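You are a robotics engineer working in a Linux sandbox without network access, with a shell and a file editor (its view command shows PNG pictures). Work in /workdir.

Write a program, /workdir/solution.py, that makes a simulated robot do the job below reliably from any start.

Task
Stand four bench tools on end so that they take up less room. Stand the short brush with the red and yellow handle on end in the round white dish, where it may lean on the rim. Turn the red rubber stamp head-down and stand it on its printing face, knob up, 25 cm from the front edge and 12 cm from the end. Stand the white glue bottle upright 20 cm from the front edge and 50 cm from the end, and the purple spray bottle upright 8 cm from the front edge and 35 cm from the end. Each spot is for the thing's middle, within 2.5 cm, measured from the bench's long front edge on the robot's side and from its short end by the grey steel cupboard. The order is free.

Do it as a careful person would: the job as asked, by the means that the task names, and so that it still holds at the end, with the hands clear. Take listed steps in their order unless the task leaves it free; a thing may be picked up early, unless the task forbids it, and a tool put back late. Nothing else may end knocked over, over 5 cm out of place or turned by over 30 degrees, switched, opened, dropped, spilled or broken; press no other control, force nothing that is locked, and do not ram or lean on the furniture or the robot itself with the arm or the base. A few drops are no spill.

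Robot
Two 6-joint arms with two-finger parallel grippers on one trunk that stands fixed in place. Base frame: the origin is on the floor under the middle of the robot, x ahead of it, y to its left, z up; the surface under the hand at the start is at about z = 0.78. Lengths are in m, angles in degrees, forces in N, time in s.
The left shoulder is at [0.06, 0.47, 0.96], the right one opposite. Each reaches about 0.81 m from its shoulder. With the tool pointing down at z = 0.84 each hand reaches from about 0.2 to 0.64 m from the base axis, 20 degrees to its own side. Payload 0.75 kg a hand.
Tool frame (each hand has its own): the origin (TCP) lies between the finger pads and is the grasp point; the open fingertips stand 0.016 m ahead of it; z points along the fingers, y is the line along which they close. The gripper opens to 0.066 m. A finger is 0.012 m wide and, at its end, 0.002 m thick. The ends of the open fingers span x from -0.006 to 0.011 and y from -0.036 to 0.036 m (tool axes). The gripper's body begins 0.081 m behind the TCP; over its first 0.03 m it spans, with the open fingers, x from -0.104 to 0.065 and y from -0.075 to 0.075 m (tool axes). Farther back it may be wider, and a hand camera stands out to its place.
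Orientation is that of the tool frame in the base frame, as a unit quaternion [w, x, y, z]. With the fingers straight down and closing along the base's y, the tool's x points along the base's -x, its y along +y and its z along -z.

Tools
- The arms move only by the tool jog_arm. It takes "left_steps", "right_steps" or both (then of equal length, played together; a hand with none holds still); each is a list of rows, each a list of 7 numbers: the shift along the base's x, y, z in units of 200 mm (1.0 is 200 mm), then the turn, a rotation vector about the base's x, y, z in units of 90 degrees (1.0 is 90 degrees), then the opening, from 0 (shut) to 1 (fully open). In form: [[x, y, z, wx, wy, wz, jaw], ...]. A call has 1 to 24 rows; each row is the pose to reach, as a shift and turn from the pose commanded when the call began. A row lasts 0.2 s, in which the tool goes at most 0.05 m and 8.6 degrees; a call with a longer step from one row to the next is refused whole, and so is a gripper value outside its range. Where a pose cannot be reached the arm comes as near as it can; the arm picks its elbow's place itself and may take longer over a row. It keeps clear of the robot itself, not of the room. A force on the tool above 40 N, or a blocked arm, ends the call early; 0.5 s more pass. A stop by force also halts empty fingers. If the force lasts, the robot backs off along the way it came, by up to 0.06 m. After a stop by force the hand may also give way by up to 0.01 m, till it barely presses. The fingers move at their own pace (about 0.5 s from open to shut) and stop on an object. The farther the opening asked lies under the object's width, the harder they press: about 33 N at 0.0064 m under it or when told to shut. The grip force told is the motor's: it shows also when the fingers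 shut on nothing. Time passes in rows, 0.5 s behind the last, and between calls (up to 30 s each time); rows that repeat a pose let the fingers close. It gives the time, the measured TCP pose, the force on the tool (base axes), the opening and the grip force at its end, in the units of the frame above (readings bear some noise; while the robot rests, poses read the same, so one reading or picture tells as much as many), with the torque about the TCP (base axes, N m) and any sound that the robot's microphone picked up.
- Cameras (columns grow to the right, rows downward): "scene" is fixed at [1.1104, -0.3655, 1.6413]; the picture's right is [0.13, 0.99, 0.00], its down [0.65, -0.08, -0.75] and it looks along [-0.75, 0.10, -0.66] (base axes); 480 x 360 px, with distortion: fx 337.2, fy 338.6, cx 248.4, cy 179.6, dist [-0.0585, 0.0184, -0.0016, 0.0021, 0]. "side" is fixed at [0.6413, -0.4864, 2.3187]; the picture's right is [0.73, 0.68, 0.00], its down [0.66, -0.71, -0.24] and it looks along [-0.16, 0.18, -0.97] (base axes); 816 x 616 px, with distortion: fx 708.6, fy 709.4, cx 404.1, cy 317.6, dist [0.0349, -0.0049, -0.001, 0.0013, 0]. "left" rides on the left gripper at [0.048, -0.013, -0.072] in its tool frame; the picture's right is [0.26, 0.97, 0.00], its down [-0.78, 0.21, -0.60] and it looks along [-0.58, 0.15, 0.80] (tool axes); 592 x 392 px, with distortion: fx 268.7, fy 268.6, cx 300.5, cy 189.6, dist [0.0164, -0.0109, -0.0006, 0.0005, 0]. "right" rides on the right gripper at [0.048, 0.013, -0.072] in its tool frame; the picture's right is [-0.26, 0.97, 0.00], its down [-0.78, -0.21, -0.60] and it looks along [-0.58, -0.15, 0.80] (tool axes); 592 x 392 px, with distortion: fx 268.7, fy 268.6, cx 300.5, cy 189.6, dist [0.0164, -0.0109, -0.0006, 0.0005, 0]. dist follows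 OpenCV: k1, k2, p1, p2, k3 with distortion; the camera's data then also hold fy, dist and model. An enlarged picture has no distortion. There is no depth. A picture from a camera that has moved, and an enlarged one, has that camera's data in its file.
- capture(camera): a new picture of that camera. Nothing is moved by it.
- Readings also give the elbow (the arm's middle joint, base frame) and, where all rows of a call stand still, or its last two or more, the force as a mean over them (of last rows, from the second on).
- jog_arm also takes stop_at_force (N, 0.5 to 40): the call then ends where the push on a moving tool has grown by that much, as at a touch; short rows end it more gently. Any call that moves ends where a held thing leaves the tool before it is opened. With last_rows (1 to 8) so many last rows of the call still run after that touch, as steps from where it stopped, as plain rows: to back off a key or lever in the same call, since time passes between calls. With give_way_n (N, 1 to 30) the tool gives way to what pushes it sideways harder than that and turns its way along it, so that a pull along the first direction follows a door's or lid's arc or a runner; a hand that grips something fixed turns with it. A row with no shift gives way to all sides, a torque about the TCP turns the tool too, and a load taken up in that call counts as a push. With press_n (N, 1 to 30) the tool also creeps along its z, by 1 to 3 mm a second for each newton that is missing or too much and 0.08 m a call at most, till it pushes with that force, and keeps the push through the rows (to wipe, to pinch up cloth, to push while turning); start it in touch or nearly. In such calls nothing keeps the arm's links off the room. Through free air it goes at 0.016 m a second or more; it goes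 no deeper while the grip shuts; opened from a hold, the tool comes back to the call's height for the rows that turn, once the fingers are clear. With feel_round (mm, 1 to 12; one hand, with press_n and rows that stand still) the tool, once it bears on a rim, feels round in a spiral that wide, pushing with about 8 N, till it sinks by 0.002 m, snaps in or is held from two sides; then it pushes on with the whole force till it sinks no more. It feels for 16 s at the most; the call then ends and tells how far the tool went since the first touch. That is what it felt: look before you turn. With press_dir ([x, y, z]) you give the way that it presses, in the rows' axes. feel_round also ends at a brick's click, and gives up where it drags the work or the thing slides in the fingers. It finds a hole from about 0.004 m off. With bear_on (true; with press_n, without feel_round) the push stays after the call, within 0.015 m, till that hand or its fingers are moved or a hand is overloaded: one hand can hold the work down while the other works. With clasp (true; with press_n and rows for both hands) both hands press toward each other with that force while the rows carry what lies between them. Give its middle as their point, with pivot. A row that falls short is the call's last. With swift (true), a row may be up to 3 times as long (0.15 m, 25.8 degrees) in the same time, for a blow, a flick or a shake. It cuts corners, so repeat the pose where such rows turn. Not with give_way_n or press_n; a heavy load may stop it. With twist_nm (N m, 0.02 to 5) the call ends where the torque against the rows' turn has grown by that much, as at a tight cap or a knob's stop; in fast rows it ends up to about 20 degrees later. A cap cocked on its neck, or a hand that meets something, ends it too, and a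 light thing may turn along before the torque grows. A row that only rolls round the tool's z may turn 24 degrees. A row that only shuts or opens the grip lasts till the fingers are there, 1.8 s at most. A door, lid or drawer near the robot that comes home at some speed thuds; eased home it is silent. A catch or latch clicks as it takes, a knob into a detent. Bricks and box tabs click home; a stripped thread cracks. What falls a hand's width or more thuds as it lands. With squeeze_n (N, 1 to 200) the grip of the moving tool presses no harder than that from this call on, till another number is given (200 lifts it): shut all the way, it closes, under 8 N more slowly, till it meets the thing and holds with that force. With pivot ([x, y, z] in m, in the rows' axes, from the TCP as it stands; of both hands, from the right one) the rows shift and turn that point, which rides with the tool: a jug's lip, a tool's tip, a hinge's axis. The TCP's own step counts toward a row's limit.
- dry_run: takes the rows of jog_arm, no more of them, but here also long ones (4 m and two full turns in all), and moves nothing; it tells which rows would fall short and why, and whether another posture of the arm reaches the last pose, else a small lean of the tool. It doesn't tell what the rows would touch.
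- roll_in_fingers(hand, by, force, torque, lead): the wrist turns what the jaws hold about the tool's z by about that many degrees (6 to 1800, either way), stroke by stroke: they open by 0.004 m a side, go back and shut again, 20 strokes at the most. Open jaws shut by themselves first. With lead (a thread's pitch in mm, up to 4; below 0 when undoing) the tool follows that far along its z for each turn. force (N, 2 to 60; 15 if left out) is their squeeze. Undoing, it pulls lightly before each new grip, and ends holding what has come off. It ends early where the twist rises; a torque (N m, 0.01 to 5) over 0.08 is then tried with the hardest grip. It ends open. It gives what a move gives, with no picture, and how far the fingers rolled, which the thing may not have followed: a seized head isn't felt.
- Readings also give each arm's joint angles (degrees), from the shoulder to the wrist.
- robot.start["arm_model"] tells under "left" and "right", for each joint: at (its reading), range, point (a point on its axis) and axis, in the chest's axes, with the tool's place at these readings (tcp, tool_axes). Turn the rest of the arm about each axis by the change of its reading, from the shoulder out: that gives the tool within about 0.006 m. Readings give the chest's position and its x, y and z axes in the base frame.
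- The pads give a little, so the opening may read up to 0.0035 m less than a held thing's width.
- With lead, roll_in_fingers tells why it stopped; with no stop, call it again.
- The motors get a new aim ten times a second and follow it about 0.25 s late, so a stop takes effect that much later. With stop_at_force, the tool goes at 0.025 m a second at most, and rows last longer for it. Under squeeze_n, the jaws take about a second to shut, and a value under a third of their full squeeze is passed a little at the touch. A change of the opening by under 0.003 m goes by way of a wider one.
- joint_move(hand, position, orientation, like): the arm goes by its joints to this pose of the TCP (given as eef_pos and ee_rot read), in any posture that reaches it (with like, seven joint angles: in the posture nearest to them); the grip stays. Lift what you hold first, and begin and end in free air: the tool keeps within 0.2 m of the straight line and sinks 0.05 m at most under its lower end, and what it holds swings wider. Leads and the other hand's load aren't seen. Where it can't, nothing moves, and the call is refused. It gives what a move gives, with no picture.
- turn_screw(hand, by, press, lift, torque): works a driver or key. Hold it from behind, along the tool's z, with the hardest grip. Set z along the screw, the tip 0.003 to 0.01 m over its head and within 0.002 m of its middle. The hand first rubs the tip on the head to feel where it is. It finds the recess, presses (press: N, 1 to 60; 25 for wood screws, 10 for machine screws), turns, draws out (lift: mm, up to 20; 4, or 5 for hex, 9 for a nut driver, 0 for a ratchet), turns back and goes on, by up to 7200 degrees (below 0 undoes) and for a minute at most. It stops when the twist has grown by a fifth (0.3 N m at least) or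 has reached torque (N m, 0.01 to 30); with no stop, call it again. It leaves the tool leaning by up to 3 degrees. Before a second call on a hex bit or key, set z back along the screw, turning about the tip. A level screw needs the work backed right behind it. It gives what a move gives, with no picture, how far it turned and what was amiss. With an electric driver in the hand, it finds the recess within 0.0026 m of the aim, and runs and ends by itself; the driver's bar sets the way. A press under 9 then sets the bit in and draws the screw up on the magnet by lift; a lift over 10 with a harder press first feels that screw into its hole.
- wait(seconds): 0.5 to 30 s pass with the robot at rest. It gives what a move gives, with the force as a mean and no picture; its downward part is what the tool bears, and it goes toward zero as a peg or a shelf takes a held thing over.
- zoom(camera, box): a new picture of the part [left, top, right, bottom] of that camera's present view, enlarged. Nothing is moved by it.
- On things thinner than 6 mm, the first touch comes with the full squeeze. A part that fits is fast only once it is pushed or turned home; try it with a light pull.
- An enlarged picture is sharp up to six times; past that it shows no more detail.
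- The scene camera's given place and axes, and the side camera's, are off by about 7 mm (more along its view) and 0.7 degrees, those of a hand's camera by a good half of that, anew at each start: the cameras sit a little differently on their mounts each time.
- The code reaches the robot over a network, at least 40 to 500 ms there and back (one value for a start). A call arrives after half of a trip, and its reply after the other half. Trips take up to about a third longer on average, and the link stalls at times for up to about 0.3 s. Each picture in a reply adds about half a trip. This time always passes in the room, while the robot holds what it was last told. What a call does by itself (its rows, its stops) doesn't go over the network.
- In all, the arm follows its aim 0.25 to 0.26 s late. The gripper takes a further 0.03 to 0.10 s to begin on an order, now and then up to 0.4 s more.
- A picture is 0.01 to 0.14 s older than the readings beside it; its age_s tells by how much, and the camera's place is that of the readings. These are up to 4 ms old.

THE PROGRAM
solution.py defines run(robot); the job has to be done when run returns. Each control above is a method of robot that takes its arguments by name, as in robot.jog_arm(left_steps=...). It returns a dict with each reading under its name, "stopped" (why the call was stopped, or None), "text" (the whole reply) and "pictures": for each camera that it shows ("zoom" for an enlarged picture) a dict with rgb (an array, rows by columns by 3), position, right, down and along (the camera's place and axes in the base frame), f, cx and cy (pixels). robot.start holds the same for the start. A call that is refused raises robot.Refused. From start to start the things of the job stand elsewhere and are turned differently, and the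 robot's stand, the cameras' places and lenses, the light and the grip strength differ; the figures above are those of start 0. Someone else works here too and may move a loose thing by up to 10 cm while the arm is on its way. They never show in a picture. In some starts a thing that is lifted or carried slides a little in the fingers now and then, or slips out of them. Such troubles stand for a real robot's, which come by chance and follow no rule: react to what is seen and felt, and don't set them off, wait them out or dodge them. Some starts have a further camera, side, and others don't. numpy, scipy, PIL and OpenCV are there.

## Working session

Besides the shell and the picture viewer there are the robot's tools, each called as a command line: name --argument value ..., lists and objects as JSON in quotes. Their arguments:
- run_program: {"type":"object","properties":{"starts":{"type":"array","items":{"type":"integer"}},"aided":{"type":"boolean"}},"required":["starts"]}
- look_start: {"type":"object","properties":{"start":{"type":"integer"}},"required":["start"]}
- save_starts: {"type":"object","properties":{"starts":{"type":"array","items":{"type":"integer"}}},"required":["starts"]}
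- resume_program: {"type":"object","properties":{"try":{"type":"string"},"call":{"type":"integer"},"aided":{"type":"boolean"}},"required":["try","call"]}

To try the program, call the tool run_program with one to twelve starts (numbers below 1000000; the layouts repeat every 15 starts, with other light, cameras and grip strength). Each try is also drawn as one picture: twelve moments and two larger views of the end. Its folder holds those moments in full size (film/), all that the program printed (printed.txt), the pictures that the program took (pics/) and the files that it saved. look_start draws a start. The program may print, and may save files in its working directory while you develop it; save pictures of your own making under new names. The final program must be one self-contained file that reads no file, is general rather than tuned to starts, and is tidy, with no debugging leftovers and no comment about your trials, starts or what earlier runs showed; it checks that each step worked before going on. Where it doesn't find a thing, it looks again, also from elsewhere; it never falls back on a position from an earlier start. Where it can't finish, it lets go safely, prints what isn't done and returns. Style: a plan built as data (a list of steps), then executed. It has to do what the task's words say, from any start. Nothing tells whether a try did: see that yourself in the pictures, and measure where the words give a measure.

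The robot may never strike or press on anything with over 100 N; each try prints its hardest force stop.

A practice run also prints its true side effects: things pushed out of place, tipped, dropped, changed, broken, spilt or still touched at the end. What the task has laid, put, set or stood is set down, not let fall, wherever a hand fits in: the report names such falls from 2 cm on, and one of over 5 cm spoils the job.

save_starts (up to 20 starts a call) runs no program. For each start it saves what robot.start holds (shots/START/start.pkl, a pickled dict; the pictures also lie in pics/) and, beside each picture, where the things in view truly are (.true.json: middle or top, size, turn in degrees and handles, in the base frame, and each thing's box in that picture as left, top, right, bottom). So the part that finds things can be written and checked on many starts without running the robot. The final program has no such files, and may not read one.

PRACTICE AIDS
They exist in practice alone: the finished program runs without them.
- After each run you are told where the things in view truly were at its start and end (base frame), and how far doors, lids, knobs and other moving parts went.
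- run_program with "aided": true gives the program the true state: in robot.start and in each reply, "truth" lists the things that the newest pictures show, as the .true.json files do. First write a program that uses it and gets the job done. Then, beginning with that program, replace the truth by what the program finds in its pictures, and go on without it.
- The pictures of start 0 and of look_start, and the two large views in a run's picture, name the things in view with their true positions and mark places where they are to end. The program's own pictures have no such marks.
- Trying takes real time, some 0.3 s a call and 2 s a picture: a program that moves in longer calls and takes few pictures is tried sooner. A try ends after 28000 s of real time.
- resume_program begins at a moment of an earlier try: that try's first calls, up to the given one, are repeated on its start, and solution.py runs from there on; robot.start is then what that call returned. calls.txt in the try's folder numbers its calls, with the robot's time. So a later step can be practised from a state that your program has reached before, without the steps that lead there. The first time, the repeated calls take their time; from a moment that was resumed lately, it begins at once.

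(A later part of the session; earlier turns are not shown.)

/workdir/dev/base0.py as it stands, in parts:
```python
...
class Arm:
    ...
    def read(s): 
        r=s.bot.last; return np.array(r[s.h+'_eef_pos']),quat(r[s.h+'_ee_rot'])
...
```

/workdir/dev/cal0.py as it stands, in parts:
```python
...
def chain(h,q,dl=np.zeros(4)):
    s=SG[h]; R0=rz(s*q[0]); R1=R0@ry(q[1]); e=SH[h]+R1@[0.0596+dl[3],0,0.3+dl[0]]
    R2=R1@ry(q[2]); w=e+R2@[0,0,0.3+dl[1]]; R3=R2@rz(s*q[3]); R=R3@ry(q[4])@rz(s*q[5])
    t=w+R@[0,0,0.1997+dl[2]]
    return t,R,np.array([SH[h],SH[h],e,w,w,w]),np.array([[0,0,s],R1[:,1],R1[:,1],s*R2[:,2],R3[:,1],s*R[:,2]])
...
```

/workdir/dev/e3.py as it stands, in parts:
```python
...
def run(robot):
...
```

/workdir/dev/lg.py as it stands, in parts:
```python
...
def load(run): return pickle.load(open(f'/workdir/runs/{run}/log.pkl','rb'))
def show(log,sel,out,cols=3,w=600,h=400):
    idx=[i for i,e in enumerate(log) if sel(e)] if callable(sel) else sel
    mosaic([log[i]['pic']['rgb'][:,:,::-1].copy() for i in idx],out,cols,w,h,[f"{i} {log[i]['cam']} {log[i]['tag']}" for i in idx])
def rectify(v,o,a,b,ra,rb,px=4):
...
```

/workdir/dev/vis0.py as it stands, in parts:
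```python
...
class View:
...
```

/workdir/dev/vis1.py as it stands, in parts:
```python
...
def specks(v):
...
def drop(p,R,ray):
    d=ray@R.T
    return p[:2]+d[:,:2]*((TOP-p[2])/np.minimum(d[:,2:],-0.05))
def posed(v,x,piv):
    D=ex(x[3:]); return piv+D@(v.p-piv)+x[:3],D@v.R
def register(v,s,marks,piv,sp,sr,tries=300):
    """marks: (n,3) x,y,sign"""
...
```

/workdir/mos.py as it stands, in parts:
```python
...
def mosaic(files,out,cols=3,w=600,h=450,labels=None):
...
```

View /workdir/v/a.png

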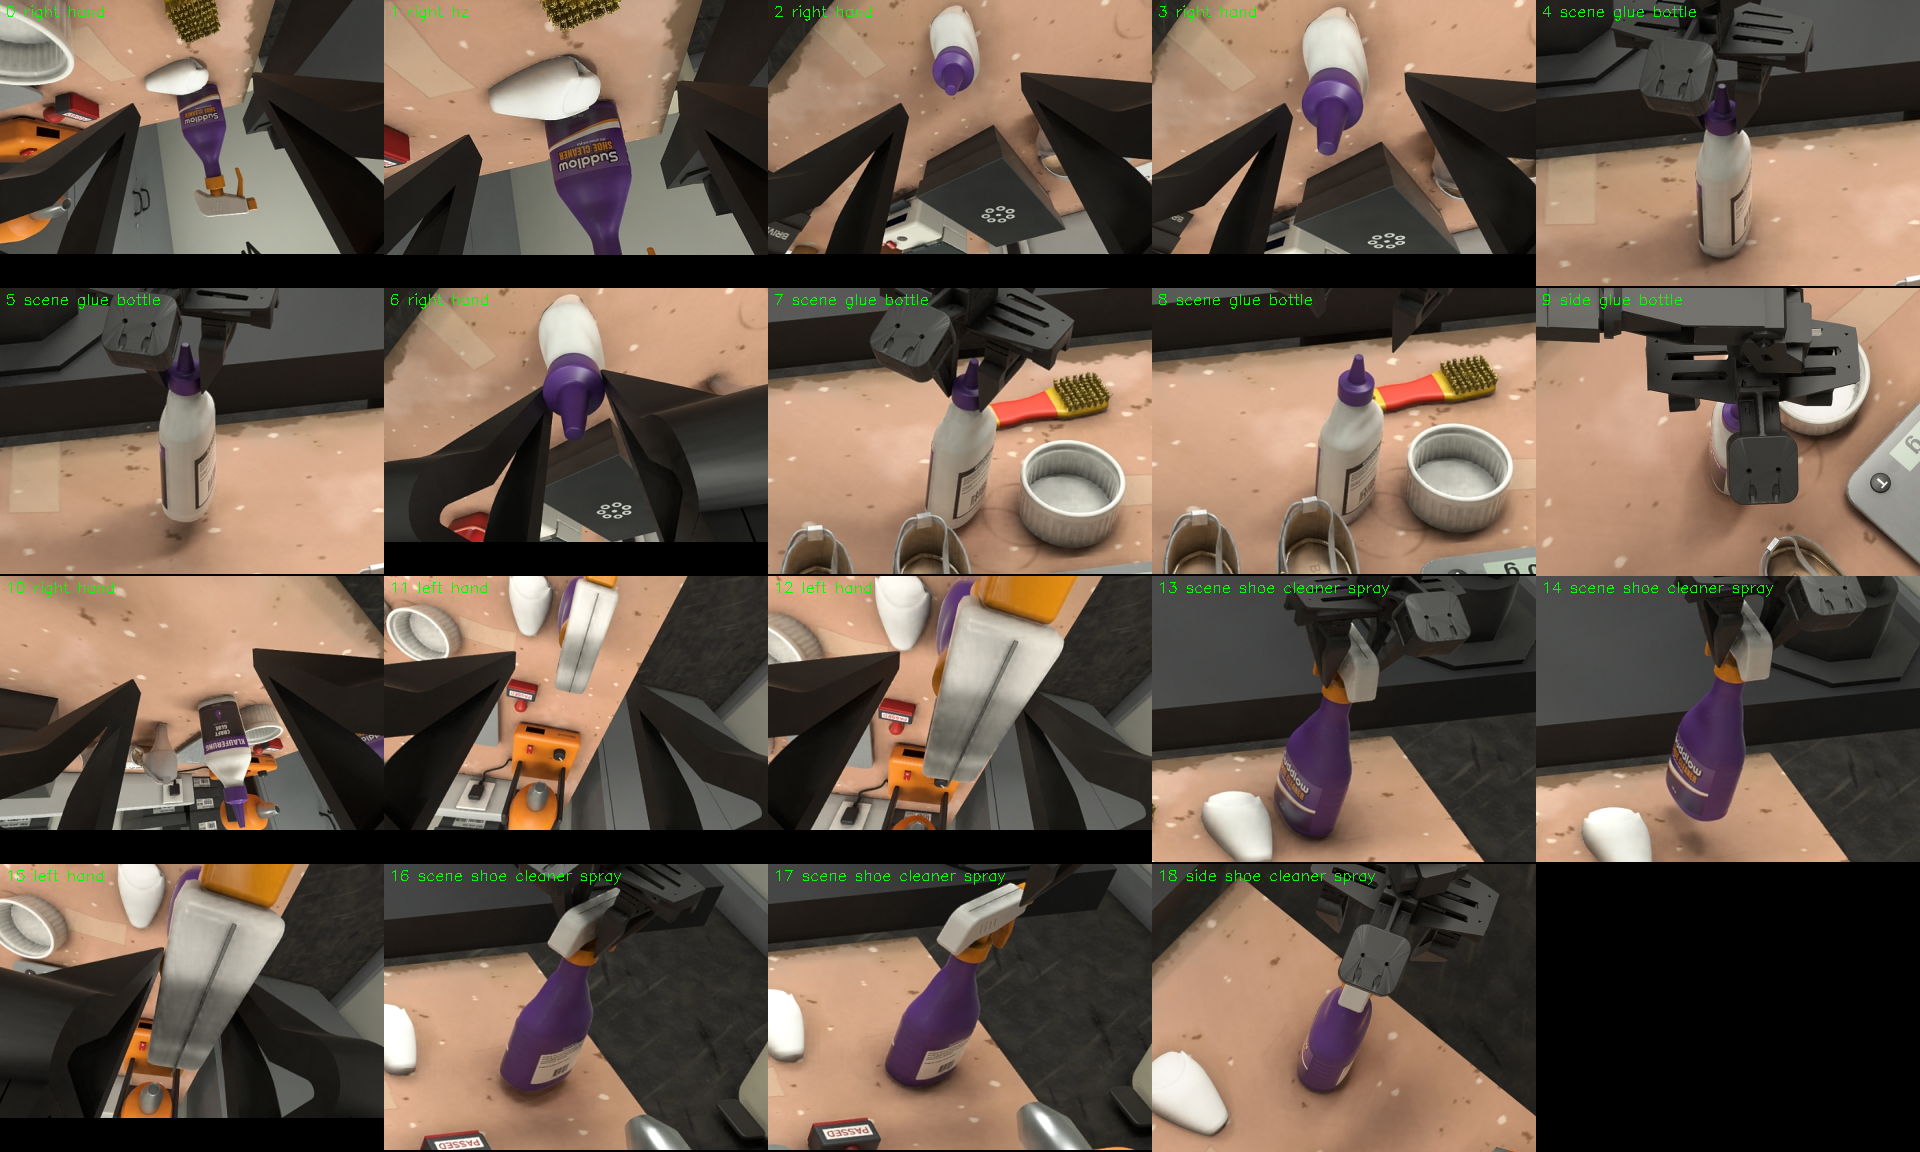

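```bash
cd /workdir; cat > /tmp/t5.py <<'E'
import sys; sys.path.insert(0,'/workdir')
from dev.lg import *
from dev.cal0 import *
P=pickle.load(open('/tmp/poses.pkl','rb')); L0=load('005_start0')['log']; L=load('008_start0')['log']
import json
M=np.zeros((0,3))
for i in (7,8,9,2,3,4,31,10,17,38):
    v=View(L0[i]['pic']); v.p,v.R=P[i]; s=specks(v); g=np.c_[drop(v.p,v.R,s['ray']),s['sign']]
    if len(M): g=g[cKDTree(M).query(g)[0]>0.004]
    M=np.vstack([M,g])
def H(i):
    e=L[i]; v=View(e['pic']); h=e['cam']
    OFF={'left':np.array([1.45,0.55,-0.3,-3.5,-0.47,-2.35]),'right':np.array([0.02,0.15,0.05,-1.58,1.9,-2.25])}
    q=np.radians(np.delete(e['read'][h+'_joint angles'],2)); t0,R0,_,_=chain(h,q); t1,R1,_,_=chain(h,q+np.radians(OFF[h]))
    D=R1@R0.T; v.p=t1+D@(v.p-t0); v.R=D@v.R
    b=register(v,specks(v),M,t1,0.002,np.radians(0.4)); 
    if b: print(b['n'],b['x']); v.p,v.R=posed(v,b['x'],t1)
    v.rgb=(255*(v.rgb/255.)**0.7).astype(np.uint8)
    return v
def F(i,j):
    v=View(L[i]['pic']); v.p,v.R=P[j]; return v
c=lambda a:np.array([np.cos(np.radians(a)),np.sin(np.radians(a)),0]); Z=[0,0,1]
ims=[rectify(H(0),[.298,.197,.78],c(0),Z,(-60,60),(-10,240),4),rectify(H(10),[.404,-.138,.78],c(-44),Z,(-60,60),(-10,240),4),
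rectify(F(13,2),[.297,.196,.78],c(90),Z,(-60,60),(-10,240),4),rectify(F(4,2),[.322,-.32,.78],c(69),Z,(-60,60),(-10,240),4)]
mosaic(ims,'v/a.png',4,480,1000)
E
python3 /tmp/t5.py
```

```text
30 [ 0.0006907   0.00583737 -0.00036502 -0.00214024  0.0002653   0.00530729]
30 [ 0.00268626  0.0046021  -0.00110351 -0.00403279  0.00214215  0.00275964]
```

View /workdir/v/a.png

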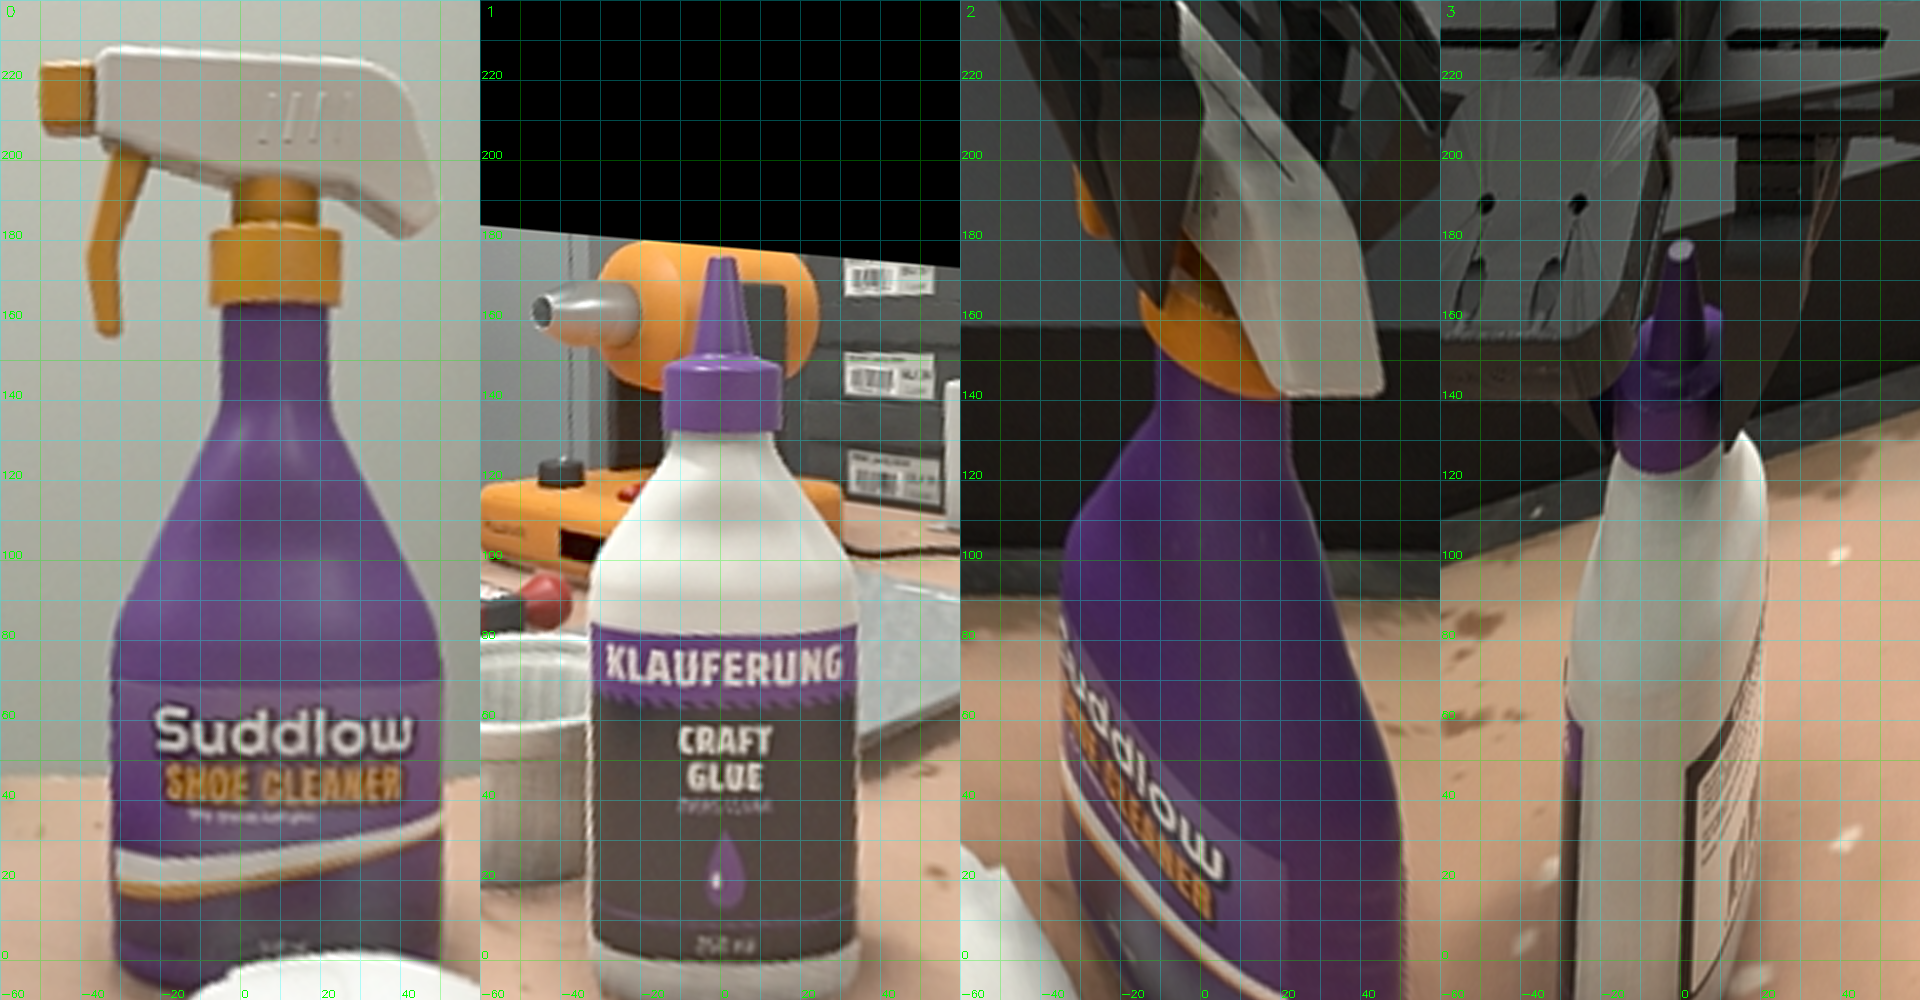

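```bash
cd /workdir; df -h . | tail -1; mkdir -p src; cat > src/10_head.py <<'E'
"""Stands a brush, a stamp, a glue bottle and a spray bottle on end on the bench.

The specks on the bench top serve as landmarks: they calibrate the cameras and the arms against
each other. Things are found by fitting their shapes to the pictures, and every move is planned
round what the pictures show. PLAN, at the end of the file, lists the steps; run() executes them.
"""
from dataclasses import dataclass

import cv2
import numpy as np
from scipy import ndimage
from scipy.spatial import ConvexHull, cKDTree
from scipy.spatial.transform import Rotation

TOP = 0.78                      # height of the bench top
DEG = np.pi / 180
X, Y, Z = np.eye(3)


class Trouble(Exception):
    """An attempt cannot go on as planned."""


# ---------------------------------------------------------------------------------- geometry
# Poses are 4x4 matrices; all helpers also take stacks of them.

def frame(rotation=np.eye(3), position=(0, 0, 0)):
    rotation, position = np.asarray(rotation), np.asarray(position)
    pose = np.zeros(np.broadcast_shapes(rotation.shape[:-2], position.shape[:-1]) + (4, 4))
    pose[..., :3, :3], pose[..., :3, 3], pose[..., 3, 3] = rotation, position, 1
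    return pose


def shift(position):
    return frame(position=position)


def turn(axis, angle):
    """Rotation about a unit axis."""
    angle = np.asarray(angle, float)[..., None, None]
    cross = np.array([[0, -axis[2], axis[1]], [axis[2], 0, -axis[0]], [-axis[1], axis[0], 0]])
    return frame(np.eye(3) + np.sin(angle) * cross + (1 - np.cos(angle)) * (cross @ cross))


def twist(six):
    """Pose from a shift and a rotation vector."""
    return frame(Rotation.from_rotvec(six[..., 3:]).as_matrix(), six[..., :3])


def nudged(pose, six):
    """The pose shifted, and turned about its own origin, in base axes."""
    step = twist(six)
    return frame(step[..., :3, :3] @ pose[..., :3, :3], pose[..., :3, 3] + step[..., :3, 3])


def difference(pose, origin):
    """The six numbers that nudge origin to pose."""
    rotation = pose[..., :3, :3] @ np.swapaxes(origin[..., :3, :3], -1, -2)
    return np.concatenate([pose[..., :3, 3] - origin[..., :3, 3],
                           Rotation.from_matrix(rotation).as_rotvec()], -1)


def apart(pose, other):
    """Distance and angle between two poses."""
    six = difference(pose, other)
    return np.linalg.norm(six[..., :3], axis=-1), np.linalg.norm(six[..., 3:], axis=-1)


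def between(start, end, count):
    """Poses on the straight way from start to end, both included."""
    return nudged(start, np.linspace(0, 1, count)[:, None] * difference(end, start))


def placed(pose, points):
    return points @ np.swapaxes(pose[..., :3, :3], -1, -2) + pose[..., None, :3, 3]


def jacobian(function, at, step=1e-5):
    base = function(at)
    return np.stack([(function(at + d) - base) / step for d in np.eye(len(at)) * step], -1)


inverse = np.linalg.inv

E
cat > src/20_view.py <<'E'

# ----------------------------------------------------------------------------------- pictures

class View:
    """One picture with the lens and the pose of its camera."""

    def __init__(self, camera, picture):
        self.camera, self.rgb = camera, picture["rgb"]
        axes = np.array([picture["right"], picture["down"], picture["along"]]).T
        self.pose = frame(Rotation.from_matrix(axes).as_matrix(), picture["position"])
        self.focal = np.array([picture["f"], picture.get("fy", picture["f"])])
        self.centre = np.array([picture["cx"], picture["cy"]])
        self.dist = np.array(picture.get("dist", np.zeros(5)), float)
        self.size = np.array(self.rgb.shape[1::-1])

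    def project(self, points):
        """Pixels and depths of points."""
        local = (points - self.pose[:3, 3].astype(points.dtype)) @ self.pose[:3, :3].astype(points.dtype)
        depth = local[..., 2]
        ahead = np.maximum(depth, 1e-3)
        x, y = np.clip(local[..., 0] / ahead, -1.8, 1.8), np.clip(local[..., 1] / ahead, -1.8, 1.8)
        if self.dist.any():
            k1, k2, p1, p2, k3 = self.dist.tolist()
            r = x * x + y * y
            gain = 1 + r * (k1 + r * (k2 + r * k3))
            x, y = (x * gain + 2 * p1 * x * y + p2 * (r + 2 * x * x),
                    y * gain + p1 * (r + 2 * y * y) + 2 * p2 * x * y)
        pixels = np.stack([x, y], -1) * self.focal.astype(points.dtype) + self.centre.astype(points.dtype)
        return np.where(depth[..., None] > 0.01, pixels, -1000), depth

    def sample(self, image, points):
        """The image's values at a two-dimensional array of points, 0 outside the picture."""
        pixels = self.project(points)[0].astype(np.float32)
        return cv2.remap(image, pixels, None, cv2.INTER_LINEAR)


AREA = np.array([[0.1, -0.6], [0.8, 0.55]])     # the part of the base's xy plane that is mapped
MM = 0.001
FLOOR_PLAN = np.stack(np.broadcast_arrays(
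    np.arange(*AREA[:, 0], MM)[:, None], np.arange(*AREA[:, 1], MM), TOP), -1).astype(np.float32)


def tints(rgb):
    """Red over green, green over blue and brightness, all as logarithms."""
    r, g, b = np.moveaxis(np.log(rgb.astype(np.float32) + 4), -1, 0)
    return np.stack([r - g, g - b, (r + g + b) / 3], -1)


def bench_tint(plan):
    """The colour of the bench top in a picture that is mapped onto it."""
    tint = tints(plan[::3, ::3])
    salmon = ((tint > (0.08, 0.0, 3.9)) & (tint < (0.6, 0.45, 6))).all(-1)
    return np.median(tint[salmon], axis=0) if salmon.sum() > 100 else None


def bare_bench(image, tint):
    """Where an image shows the bench top, its specks included."""
    off = tints(cv2.GaussianBlur(image, (0, 0), 1)) - tint
    bare = (abs(off[..., 0]) < 0.14) & (abs(off[..., 1]) < 0.11) & (off[..., 2] > -0.6)
    bare = cv2.morphologyEx(bare.astype(np.uint8), cv2.MORPH_OPEN, np.ones((3, 3), np.uint8))
    holes = ndimage.label(bare == 0)[0]
    return (bare > 0) | (np.bincount(holes.ravel())[holes] < 250)


def shrunk(mask, pixels):
    return cv2.erode(mask.astype(np.uint8), np.ones((2 * pixels + 1,) * 2, np.uint8)) > 0


@dataclass
class Specks:
    """Light and dark specks of the bench top as one picture shows them."""
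    rays: np.ndarray            # directions in the camera's axes
    signs: np.ndarray           # 1 for light, -1 for dark
    spread: np.ndarray          # how far each may be off on the bench

    def on_bench(self, camera):
        rays = self.rays @ camera[:3, :3].T
        return camera[:2, 3] + rays[:, :2] * (TOP - camera[2, 3]) / np.minimum(rays[:, 2:], -0.05)

    def marks(self, camera):
        return np.c_[self.on_bench(camera), self.signs]

    def __getitem__(self, chosen):
        return Specks(self.rays[chosen], self.signs[chosen], self.spread[chosen])


def find_specks(view):
    plan = view.sample(view.rgb, FLOOR_PLAN)
    tint = bench_tint(plan)
    if tint is None:
        return Specks(np.zeros((0, 3)), np.zeros(0), np.zeros(0))
    bare = shrunk(bare_bench(plan, tint), 3)
    weight = bare.astype(np.float32)
    light = np.log(plan[..., 1:].mean(-1, dtype=np.float32) + 4) * weight
    fine, coarse = (cv2.GaussianBlur(light, (0, 0), s) / (cv2.GaussianBlur(weight, (0, 0), s) + 1e-4)
                    for s in (2, 6))
    inner = np.pad(shrunk(bare, 4)[1:-1, 1:-1], 1)
    points, signs = [], []
    for sign in (1, -1):
        u = sign * (fine - coarse)
        i, j = np.nonzero((u == cv2.dilate(u, np.ones((7, 7), np.uint8))) & (u > 0.025) & inner)
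        gx, gy = (u[i + 1, j] - u[i - 1, j]) / 2, (u[i, j + 1] - u[i, j - 1]) / 2
        xx, yy = u[i + 1, j] + u[i - 1, j] - 2 * u[i, j], u[i, j + 1] + u[i, j - 1] - 2 * u[i, j]
        xy = (u[i + 1, j + 1] + u[i - 1, j - 1] - u[i + 1, j - 1] - u[i - 1, j + 1]) / 4
        det = xx * yy - xy * xy
        round_ = det > 0.16 * (xx + yy) ** 2
        peak = np.c_[xy * gy - yy * gx, xy * gx - xx * gy, 0 * det][round_] / det[round_, None]
        points.append(FLOOR_PLAN[i, j][round_] + peak * MM)
        signs.append(np.full(len(peak), sign))
    rays = (np.vstack(points) - view.pose[:3, 3]) @ view.pose[:3, :3]
    pixel = rays[:, 2] ** 2 / view.focal[0] / (view.pose[2, 3] - TOP)
    specks = Specks(rays / np.linalg.norm(rays, axis=1, keepdims=True), np.concatenate(signs),
                    0.0003 + 0.2 * pixel)
    return specks[pixel < 0.0045]


@dataclass
class Match:
    pose: np.ndarray            # of the camera
    information: np.ndarray     # what the specks alone tell of that pose, 6x6
    specks: np.ndarray          # indices of the matched specks
    marks: np.ndarray           # indices of their landmarks


def match_specks(specks, marks, guess, covariance, least):
    """The camera pose near the guess that lays the most specks on the landmarks, or None."""
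    if min(len(specks.rays), len(marks)) < least:
        return None

    def on_bench(six):
        return specks.on_bench(nudged(guess, six))

    cell, tree, prior = 0.004, cKDTree(marks), inverse(covariance)
    draws = np.random.default_rng(0).multivariate_normal(np.zeros(6), covariance, 300)
    draws[0] = 0
    wander = np.median([np.linalg.norm(on_bench(d) - on_bench(draws[0]), axis=1) for d in draws[:30]])
    cells = int(min(4 * wander, 0.09) / cell) + 2
    alike = specks.signs[:, None] == marks[:, 2]
    votes = []
    for six in draws[:300 if wander > 0.008 else 30]:
        gaps = (marks[None, :, :2] - on_bench(six)[:, None])[alike] / cell + cells
        gaps = gaps[((gaps > 0) & (gaps < 2 * cells)).all(1)].astype(int)
        tally = np.bincount(gaps @ (2 * cells, 1), minlength=4 * cells ** 2).reshape(2 * cells, -1)
        tally = tally[1:, 1:] + tally[:-1, 1:] + tally[1:, :-1] + tally[:-1, :-1]
        peak = np.array(np.unravel_index(tally.argmax(), tally.shape))
        votes.append((tally.max(), six + np.r_[(peak + 1 - cells) * cell, 0, 0, 0, 0]))
    best = None
    for _, six in sorted(votes, key=lambda vote: -vote[0])[:8]:
        for tolerance in (0.007, 0.005, 0.004, 0.003, 0.002, 0.002, 0.002):
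            points = on_bench(six)
            gaps, nearest = tree.query(np.c_[points, specks.signs])
            hit = gaps < tolerance
            slope = (jacobian(on_bench, six) / specks.spread[:, None, None])[hit]
            miss = ((marks[nearest, :2] - points) / specks.spread[:, None])[hit]
            weight = 1 / (1 + (miss ** 2).sum(1) / (2 + tolerance / MM))
            information = np.einsum("n,nia,nib->ab", weight, slope, slope)
            six = six + np.linalg.solve(information + prior,
                                        np.einsum("n,nia,ni->a", weight, slope, miss) - prior @ six)
        if hit.sum() >= least and six @ prior @ six < 60:
            best = Match(nudged(guess, six), information, np.nonzero(hit)[0], nearest[hit])
            least = hit.sum() + 1
    return best

E
cat > src/30_arm.py <<'E'

# --------------------------------------------------------------------------------------- arms

UPPER_ARM, FOREARM, HAND = (0.0596, 0, 0.3), (0, 0, 0.3), (0, 0, 0.1997)
# The wrist stays bent one way, clear of its straight pose, and all joints clear of their stops.
JOINT_LOW = np.array([-60, -60, 24, -168, 14, -168]) * DEG
JOINT_HIGH = np.array([120, 66, 165, 168, 120, 168]) * DEG
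PARK = np.array([-20, -30, 90, 0, 100, 0]) * DEG
OPENING = 0.066

# The errors of an arm, as one vector, and how large they are expected to be.
OFFSET, SAG, BASE, MOUNT, PLAY = (slice(k, k + 6) for k in range(0, 30, 6))
ERROR_SPREAD = np.r_[[3 * DEG] * 6, [3 * DEG] * 6, [0.001] * 3, [0.15 * DEG] * 3,
                     [0.003] * 3, [0.4 * DEG] * 3, [0.2 * DEG] * 6]


class Linkage:
    """The kinematics of one arm, and the errors by which the true arm differs from its readings."""

    def __init__(self, start, side):
        model = start["arm_model"][side]
        self.shoulder = shift(np.add(start["chest position"], model["point"][1]))
        self.up = Z * np.sign(model["axis"][0][2])
        self.errors = np.zeros(len(ERROR_SPREAD))
        self.covariance = np.diag(ERROR_SPREAD ** 2)

    def links(self, q):
        """The frames that the six joints carry; the last is the tool's."""
        frames, pose = [], self.shoulder
        for k, (reach, axis) in enumerate([((0, 0, 0), self.up), ((0, 0, 0), Y), (UPPER_ARM, Y),
                                           (FOREARM, self.up), ((0, 0, 0), Y), (HAND, self.up)]):
            pose = pose @ shift(reach) @ turn(axis, q[..., k])
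            frames.append(pose)
        return frames

    def nominal(self, q):
        return self.links(q)[-1]

    def nominal_joints(self, tool):
        """The joint angles of a tool pose; NaN where it is out of reach."""
        wrist = (inverse(self.shoulder) @ tool @ shift(np.negative(HAND)))[..., :3, 3]
        upper, fore = np.linalg.norm(UPPER_ARM), FOREARM[2]
        crook = np.arctan2(UPPER_ARM[0], UPPER_ARM[2])
        cosine = ((wrist ** 2).sum(-1) - upper ** 2 - fore ** 2) / (2 * upper * fore)
        bend = np.arccos(np.where(abs(cosine) < 1, cosine, np.nan))
        swing = np.arctan2(wrist[..., 1], wrist[..., 0])
        lean = (np.arctan2(np.hypot(wrist[..., 0], wrist[..., 1]), wrist[..., 2])
                - np.arctan2(fore * np.sin(bend), upper + fore * np.cos(bend)) - crook)
        rest = turn(Y, -(lean + bend + crook)) @ turn(Z, -swing) @ tool
        sign = self.up[2]
        return np.stack([sign * swing, lean, bend + crook,
                         sign * np.arctan2(rest[..., 1, 2], rest[..., 0, 2]),
                         np.arccos(np.clip(rest[..., 2, 2], -1, 1)),
                         sign * np.arctan2(rest[..., 2, 1], -rest[..., 2, 0])], -1)

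    def levers(self, q):
        """The lever by which the hand's weight pulls at each joint."""
        links = self.links(q)
        middle = placed(links[-1], np.array([[-0.015, 0, -0.12]]))[..., 0, :]
        axes = (self.up, Y, Y, self.up, Y, self.up)
        return np.stack([np.cross(middle - link[..., :3, 3], link[..., :3, :3] @ axis)[..., 2]
                         for link, axis in zip(links, axes)], -1)

    def _bias(self, q, errors):
        return errors[OFFSET] + errors[PLAY] + errors[SAG] * self.levers(q)

    def _base(self, errors):
        return self.shoulder @ twist(errors[BASE]) @ inverse(self.shoulder)

    def tool(self, q, errors=None):
        """The true tool pose at these readings."""
        errors = self.errors if errors is None else errors
        return self._base(errors) @ self.nominal(q + self._bias(q, errors))

    def camera(self, q, mount, errors=None):
        errors = self.errors if errors is None else errors
        return self.tool(q, errors) @ mount @ twist(errors[MOUNT])

    def joints(self, tool):
        """The readings at which the tool truly has this pose; NaN where it cannot."""
        true = self.nominal_joints(inverse(self._base(self.errors)) @ tool)
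        q = true - self._bias(true - self.errors[OFFSET], self.errors)
        allowed = ((q > JOINT_LOW) & (q < JOINT_HIGH)).all(-1, keepdims=True)
        return np.where(allowed, q, np.nan)

    def forget_play(self, share):
        """The play in the joints changes as they move."""
        keep = np.ones(len(self.errors))
        keep[PLAY] = np.sqrt(1 - share)
        self.errors *= keep
        self.covariance = self.covariance * np.outer(keep, keep) + np.diag((1 - keep ** 2) * ERROR_SPREAD ** 2)

    def expect_camera(self, q, mount):
        """The hand camera's pose, and how it depends on the errors."""
        pose = self.camera(q, mount)
        return pose, jacobian(lambda e: difference(self.camera(q, mount, e), pose), self.errors)

    def learn(self, q, mount, match):
        """Takes in a measured pose of the hand camera."""
        pose, slope = self.expect_camera(q, mount)
        expected = slope @ self.covariance @ slope.T
        gain = self.covariance @ slope.T @ inverse(expected)
        self.errors += gain @ difference(match.pose, pose)
        self.covariance -= gain @ (expected - inverse(inverse(expected) + match.information)) @ gain.T

E
cat > dev/rec.py <<'E'


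# ---- development recorder
import pickle as _pickle, time as _time
class _Recorder:
    def __init__(self, robot):
        self.robot, self.Refused, self.start = robot, robot.Refused, robot.start
        self.log = [('start', {}, self._slim(robot.start))]
        self.truth = {t['name']: t for t in robot.start.get('truth', []) or []}
    def _slim(self, r):
        r = dict(r); r['pictures'] = {c: {k: v for k, v in p.items() if k != 'rgb'} for c, p in r.get('pictures', {}).items()}
        return r
    def __getattr__(self, name):
        def call(**kw):
            try: r = getattr(self.robot, name)(**kw)
            except self.Refused as e:
                self.log.append((name, kw, {'refused': str(e)})); raise
            self.log.append((name, kw, self._slim(r)))
            for t in r.get('truth', []) or []: self.truth[t['name']] = dict(t, call=len(self.log) - 1)
            return r
        return call
    def save(self, **extra):
        _pickle.dump(dict(log=self.log, **extra), open('rec.pkl', 'wb'))
E
cat > /tmp/sv.py <<'E'
import pickle
exec(''.join(open(f'/workdir/src/{n}.py').read() for n in ('10_head','20_view','30_arm')))
np.set_printoptions(precision=2,suppress=True,linewidth=170)
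s=pickle.load(open('/workdir/shots/0/start.pkl','rb'))
for side,sg in (('left',1),('right',-1)):
    k=Linkage(s,side); q=np.delete(s[side+'_joint angles'],2)*DEG
    T=k.nominal(q); print(T[:3,3],s[side+'_eef_pos'],k.nominal_joints(T)/DEG,k.levers(q))
    m=inverse(T)@View(side,s['pictures'][side]).pose
    for q in [(55,-5,85,0,100,0),(62,12,68,30,85,-100),(48,22,62,-35,70,130),(50,8,82,0,55,165),(25,22,60,25,75,-140),(35,0,75,-25,100,60),(18,5,75,30,100,-60)]:
        q=np.array(q)*DEG; T=k.nominal(q); C=T@m; a=C[:3,2]
        print(T[:3,3],T[:3,2],'cam',C[:3,3],'look',(C[:3,3]+a*(TOP-C[2,3])/a[2])[:2],a)
E
python3 /tmp/sv.py
```

```text
/dev/vda        252G  1.9G   80G   3% /
[0.26 0.13 1.08] [0.2614, 0.1261, 1.077] [59.6  8.3 76.2 -0.  96.2 59.5] [ 0.    0.41  0.31  0.01  0.01 -0.  ]
[0.25 0.2  1.12] [ 0.  0. -1.] cam [0.21 0.23 1.19] look [0.44 0.04] [ 0.46 -0.39 -0.8 ]
[0.19 0.01 1.13] [-0.33 -0.44 -0.83] cam [0.25 0.07 1.16] look [-0.5  -0.56] [-0.72 -0.59 -0.36]
[0.51 0.13 1.1 ] [ 0.68  0.05 -0.73] cam [0.46 0.08 1.15] look [0.8  0.49] [ 0.52  0.64 -0.57]
[0.39 0.08 1.09] [ 0.37 -0.44 -0.82] cam [0.39 0.08 1.17] look [0.38 0.09] [-0.02  0.02 -1.  ]
[0.52 0.17 1.09] [ 0.17 -0.53 -0.83] cam [0.55 0.23 1.14] look [ 0.31 -0.21] [-0.38 -0.71 -0.59]
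[0.4  0.33 1.16] [ 0.29  0.3  -0.91] cam [0.35 0.28 1.2 ] look [0.9  0.83] [ 0.61  0.63 -0.48]
[0.39 0.26 1.13] [-0.17 -0.46 -0.87] cam [0.38 0.34 1.18] look [ 0.46 -0.39] [ 0.1  -0.87 -0.48]
[ 0.31 -0.17  1.11] [0.3125, -0.1675, 1.1092] [ 50.1   8.3  70.1  -0.  102.2  50. ] [ 0.    0.4   0.3   0.01  0.01 -0.  ]
[ 0.25 -0.2   1.12] [ 0. -0. -1.] cam [ 0.21 -0.23  1.19] look [ 0.44 -0.04] [ 0.46  0.39 -0.8 ]
[ 0.19 -0.01  1.13] [-0.33  0.44 -0.83] cam [ 0.25 -0.07  1.16] look [-0.5   0.55] [-0.72  0.59 -0.36]
[ 0.51 -0.13  1.1 ] [ 0.68 -0.05 -0.73] cam [ 0.46 -0.08  1.15] look [ 0.8  -0.49] [ 0.52 -0.64 -0.57]
[ 0.39 -0.08  1.09] [ 0.37  0.44 -0.82] cam [ 0.39 -0.08  1.17] look [ 0.38 -0.09] [-0.02 -0.03 -1.  ]
[ 0.52 -0.17  1.09] [ 0.17  0.53 -0.83] cam [ 0.55 -0.23  1.15] look [0.31 0.21] [-0.38  0.71 -0.59]
[ 0.4  -0.33  1.16] [ 0.29 -0.3  -0.91] cam [ 0.35 -0.28  1.2 ] look [ 0.9  -0.83] [ 0.62 -0.63 -0.48]
[ 0.39 -0.26  1.13] [-0.17  0.46 -0.87] cam [ 0.38 -0.34  1.18] look [0.46 0.39] [ 0.1   0.87 -0.48]
```

```bash
cd /workdir; ls; ls src dev runs; cat src/10_head.py
```

```text
dev
mos.py
pics
runs
shots
solution.py
src
start0
v
dev:
base0.py
base1.py
cal0.py
e1.py
e2.py
e3.py
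lg.py
rec.py
vis0.py
vis1.py

runs:
003_start0
005_start0
006_start0
007_start0
008_start0

src:
10_head.py
20_view.py
30_arm.py
"""Stands a brush, a stamp, a glue bottle and a spray bottle on end on the bench.

The specks on the bench top serve as landmarks: they calibrate the cameras and the arms against
each other. Things are found by fitting their shapes to the pictures, and every move is planned
round what the pictures show. PLAN, at the end of the file, lists the steps; run() executes them.
"""
from dataclasses import dataclass

import cv2
import numpy as np
from scipy import ndimage
from scipy.spatial import ConvexHull, cKDTree
from scipy.spatial.transform import Rotation

TOP = 0.78                      # height of the bench top
DEG = np.pi / 180
X, Y, Z = np.eye(3)


class Trouble(Exception):
    """An attempt cannot go on as planned."""


# ---------------------------------------------------------------------------------- geometry
# Poses are 4x4 matrices; all helpers also take stacks of them.

def frame(rotation=np.eye(3), position=(0, 0, 0)):
    rotation, position = np.asarray(rotation), np.asarray(position)
    pose = np.zeros(np.broadcast_shapes(rotation.shape[:-2], position.shape[:-1]) + (4, 4))
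    pose[..., :3, :3], pose[..., :3, 3], pose[..., 3, 3] = rotation, position, 1
    return pose


def shift(position):
    return frame(position=position)


def turn(axis, angle):
    """Rotation about a unit axis."""
    angle = np.asarray(angle, float)[..., None, None]
    cross = np.array([[0, -axis[2], axis[1]], [axis[2], 0, -axis[0]], [-axis[1], axis[0], 0]])
    return frame(np.eye(3) + np.sin(angle) * cross + (1 - np.cos(angle)) * (cross @ cross))


def twist(six):
    """Pose from a shift and a rotation vector."""
    return frame(Rotation.from_rotvec(six[..., 3:]).as_matrix(), six[..., :3])


def nudged(pose, six):
    """The pose shifted, and turned about its own origin, in base axes."""
    step = twist(six)
    return frame(step[..., :3, :3] @ pose[..., :3, :3], pose[..., :3, 3] + step[..., :3, 3])


def difference(pose, origin):
    """The six numbers that nudge origin to pose."""
    rotation = pose[..., :3, :3] @ np.swapaxes(origin[..., :3, :3], -1, -2)
    return np.concatenate([pose[..., :3, 3] - origin[..., :3, 3],
                           Rotation.from_matrix(rotation).as_rotvec()], -1)


def apart(pose, other):
    """Distance and angle between two poses."""
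    six = difference(pose, other)
    return np.linalg.norm(six[..., :3], axis=-1), np.linalg.norm(six[..., 3:], axis=-1)


def between(start, end, count):
    """Poses on the straight way from start to end, both included."""
    return nudged(start, np.linspace(0, 1, count)[:, None] * difference(end, start))


def placed(pose, points):
    return points @ np.swapaxes(pose[..., :3, :3], -1, -2) + pose[..., None, :3, 3]


def jacobian(function, at, step=1e-5):
    base = function(at)
    return np.stack([(function(at + d) - base) / step for d in np.eye(len(at)) * step], -1)


inverse = np.linalg.inv
```

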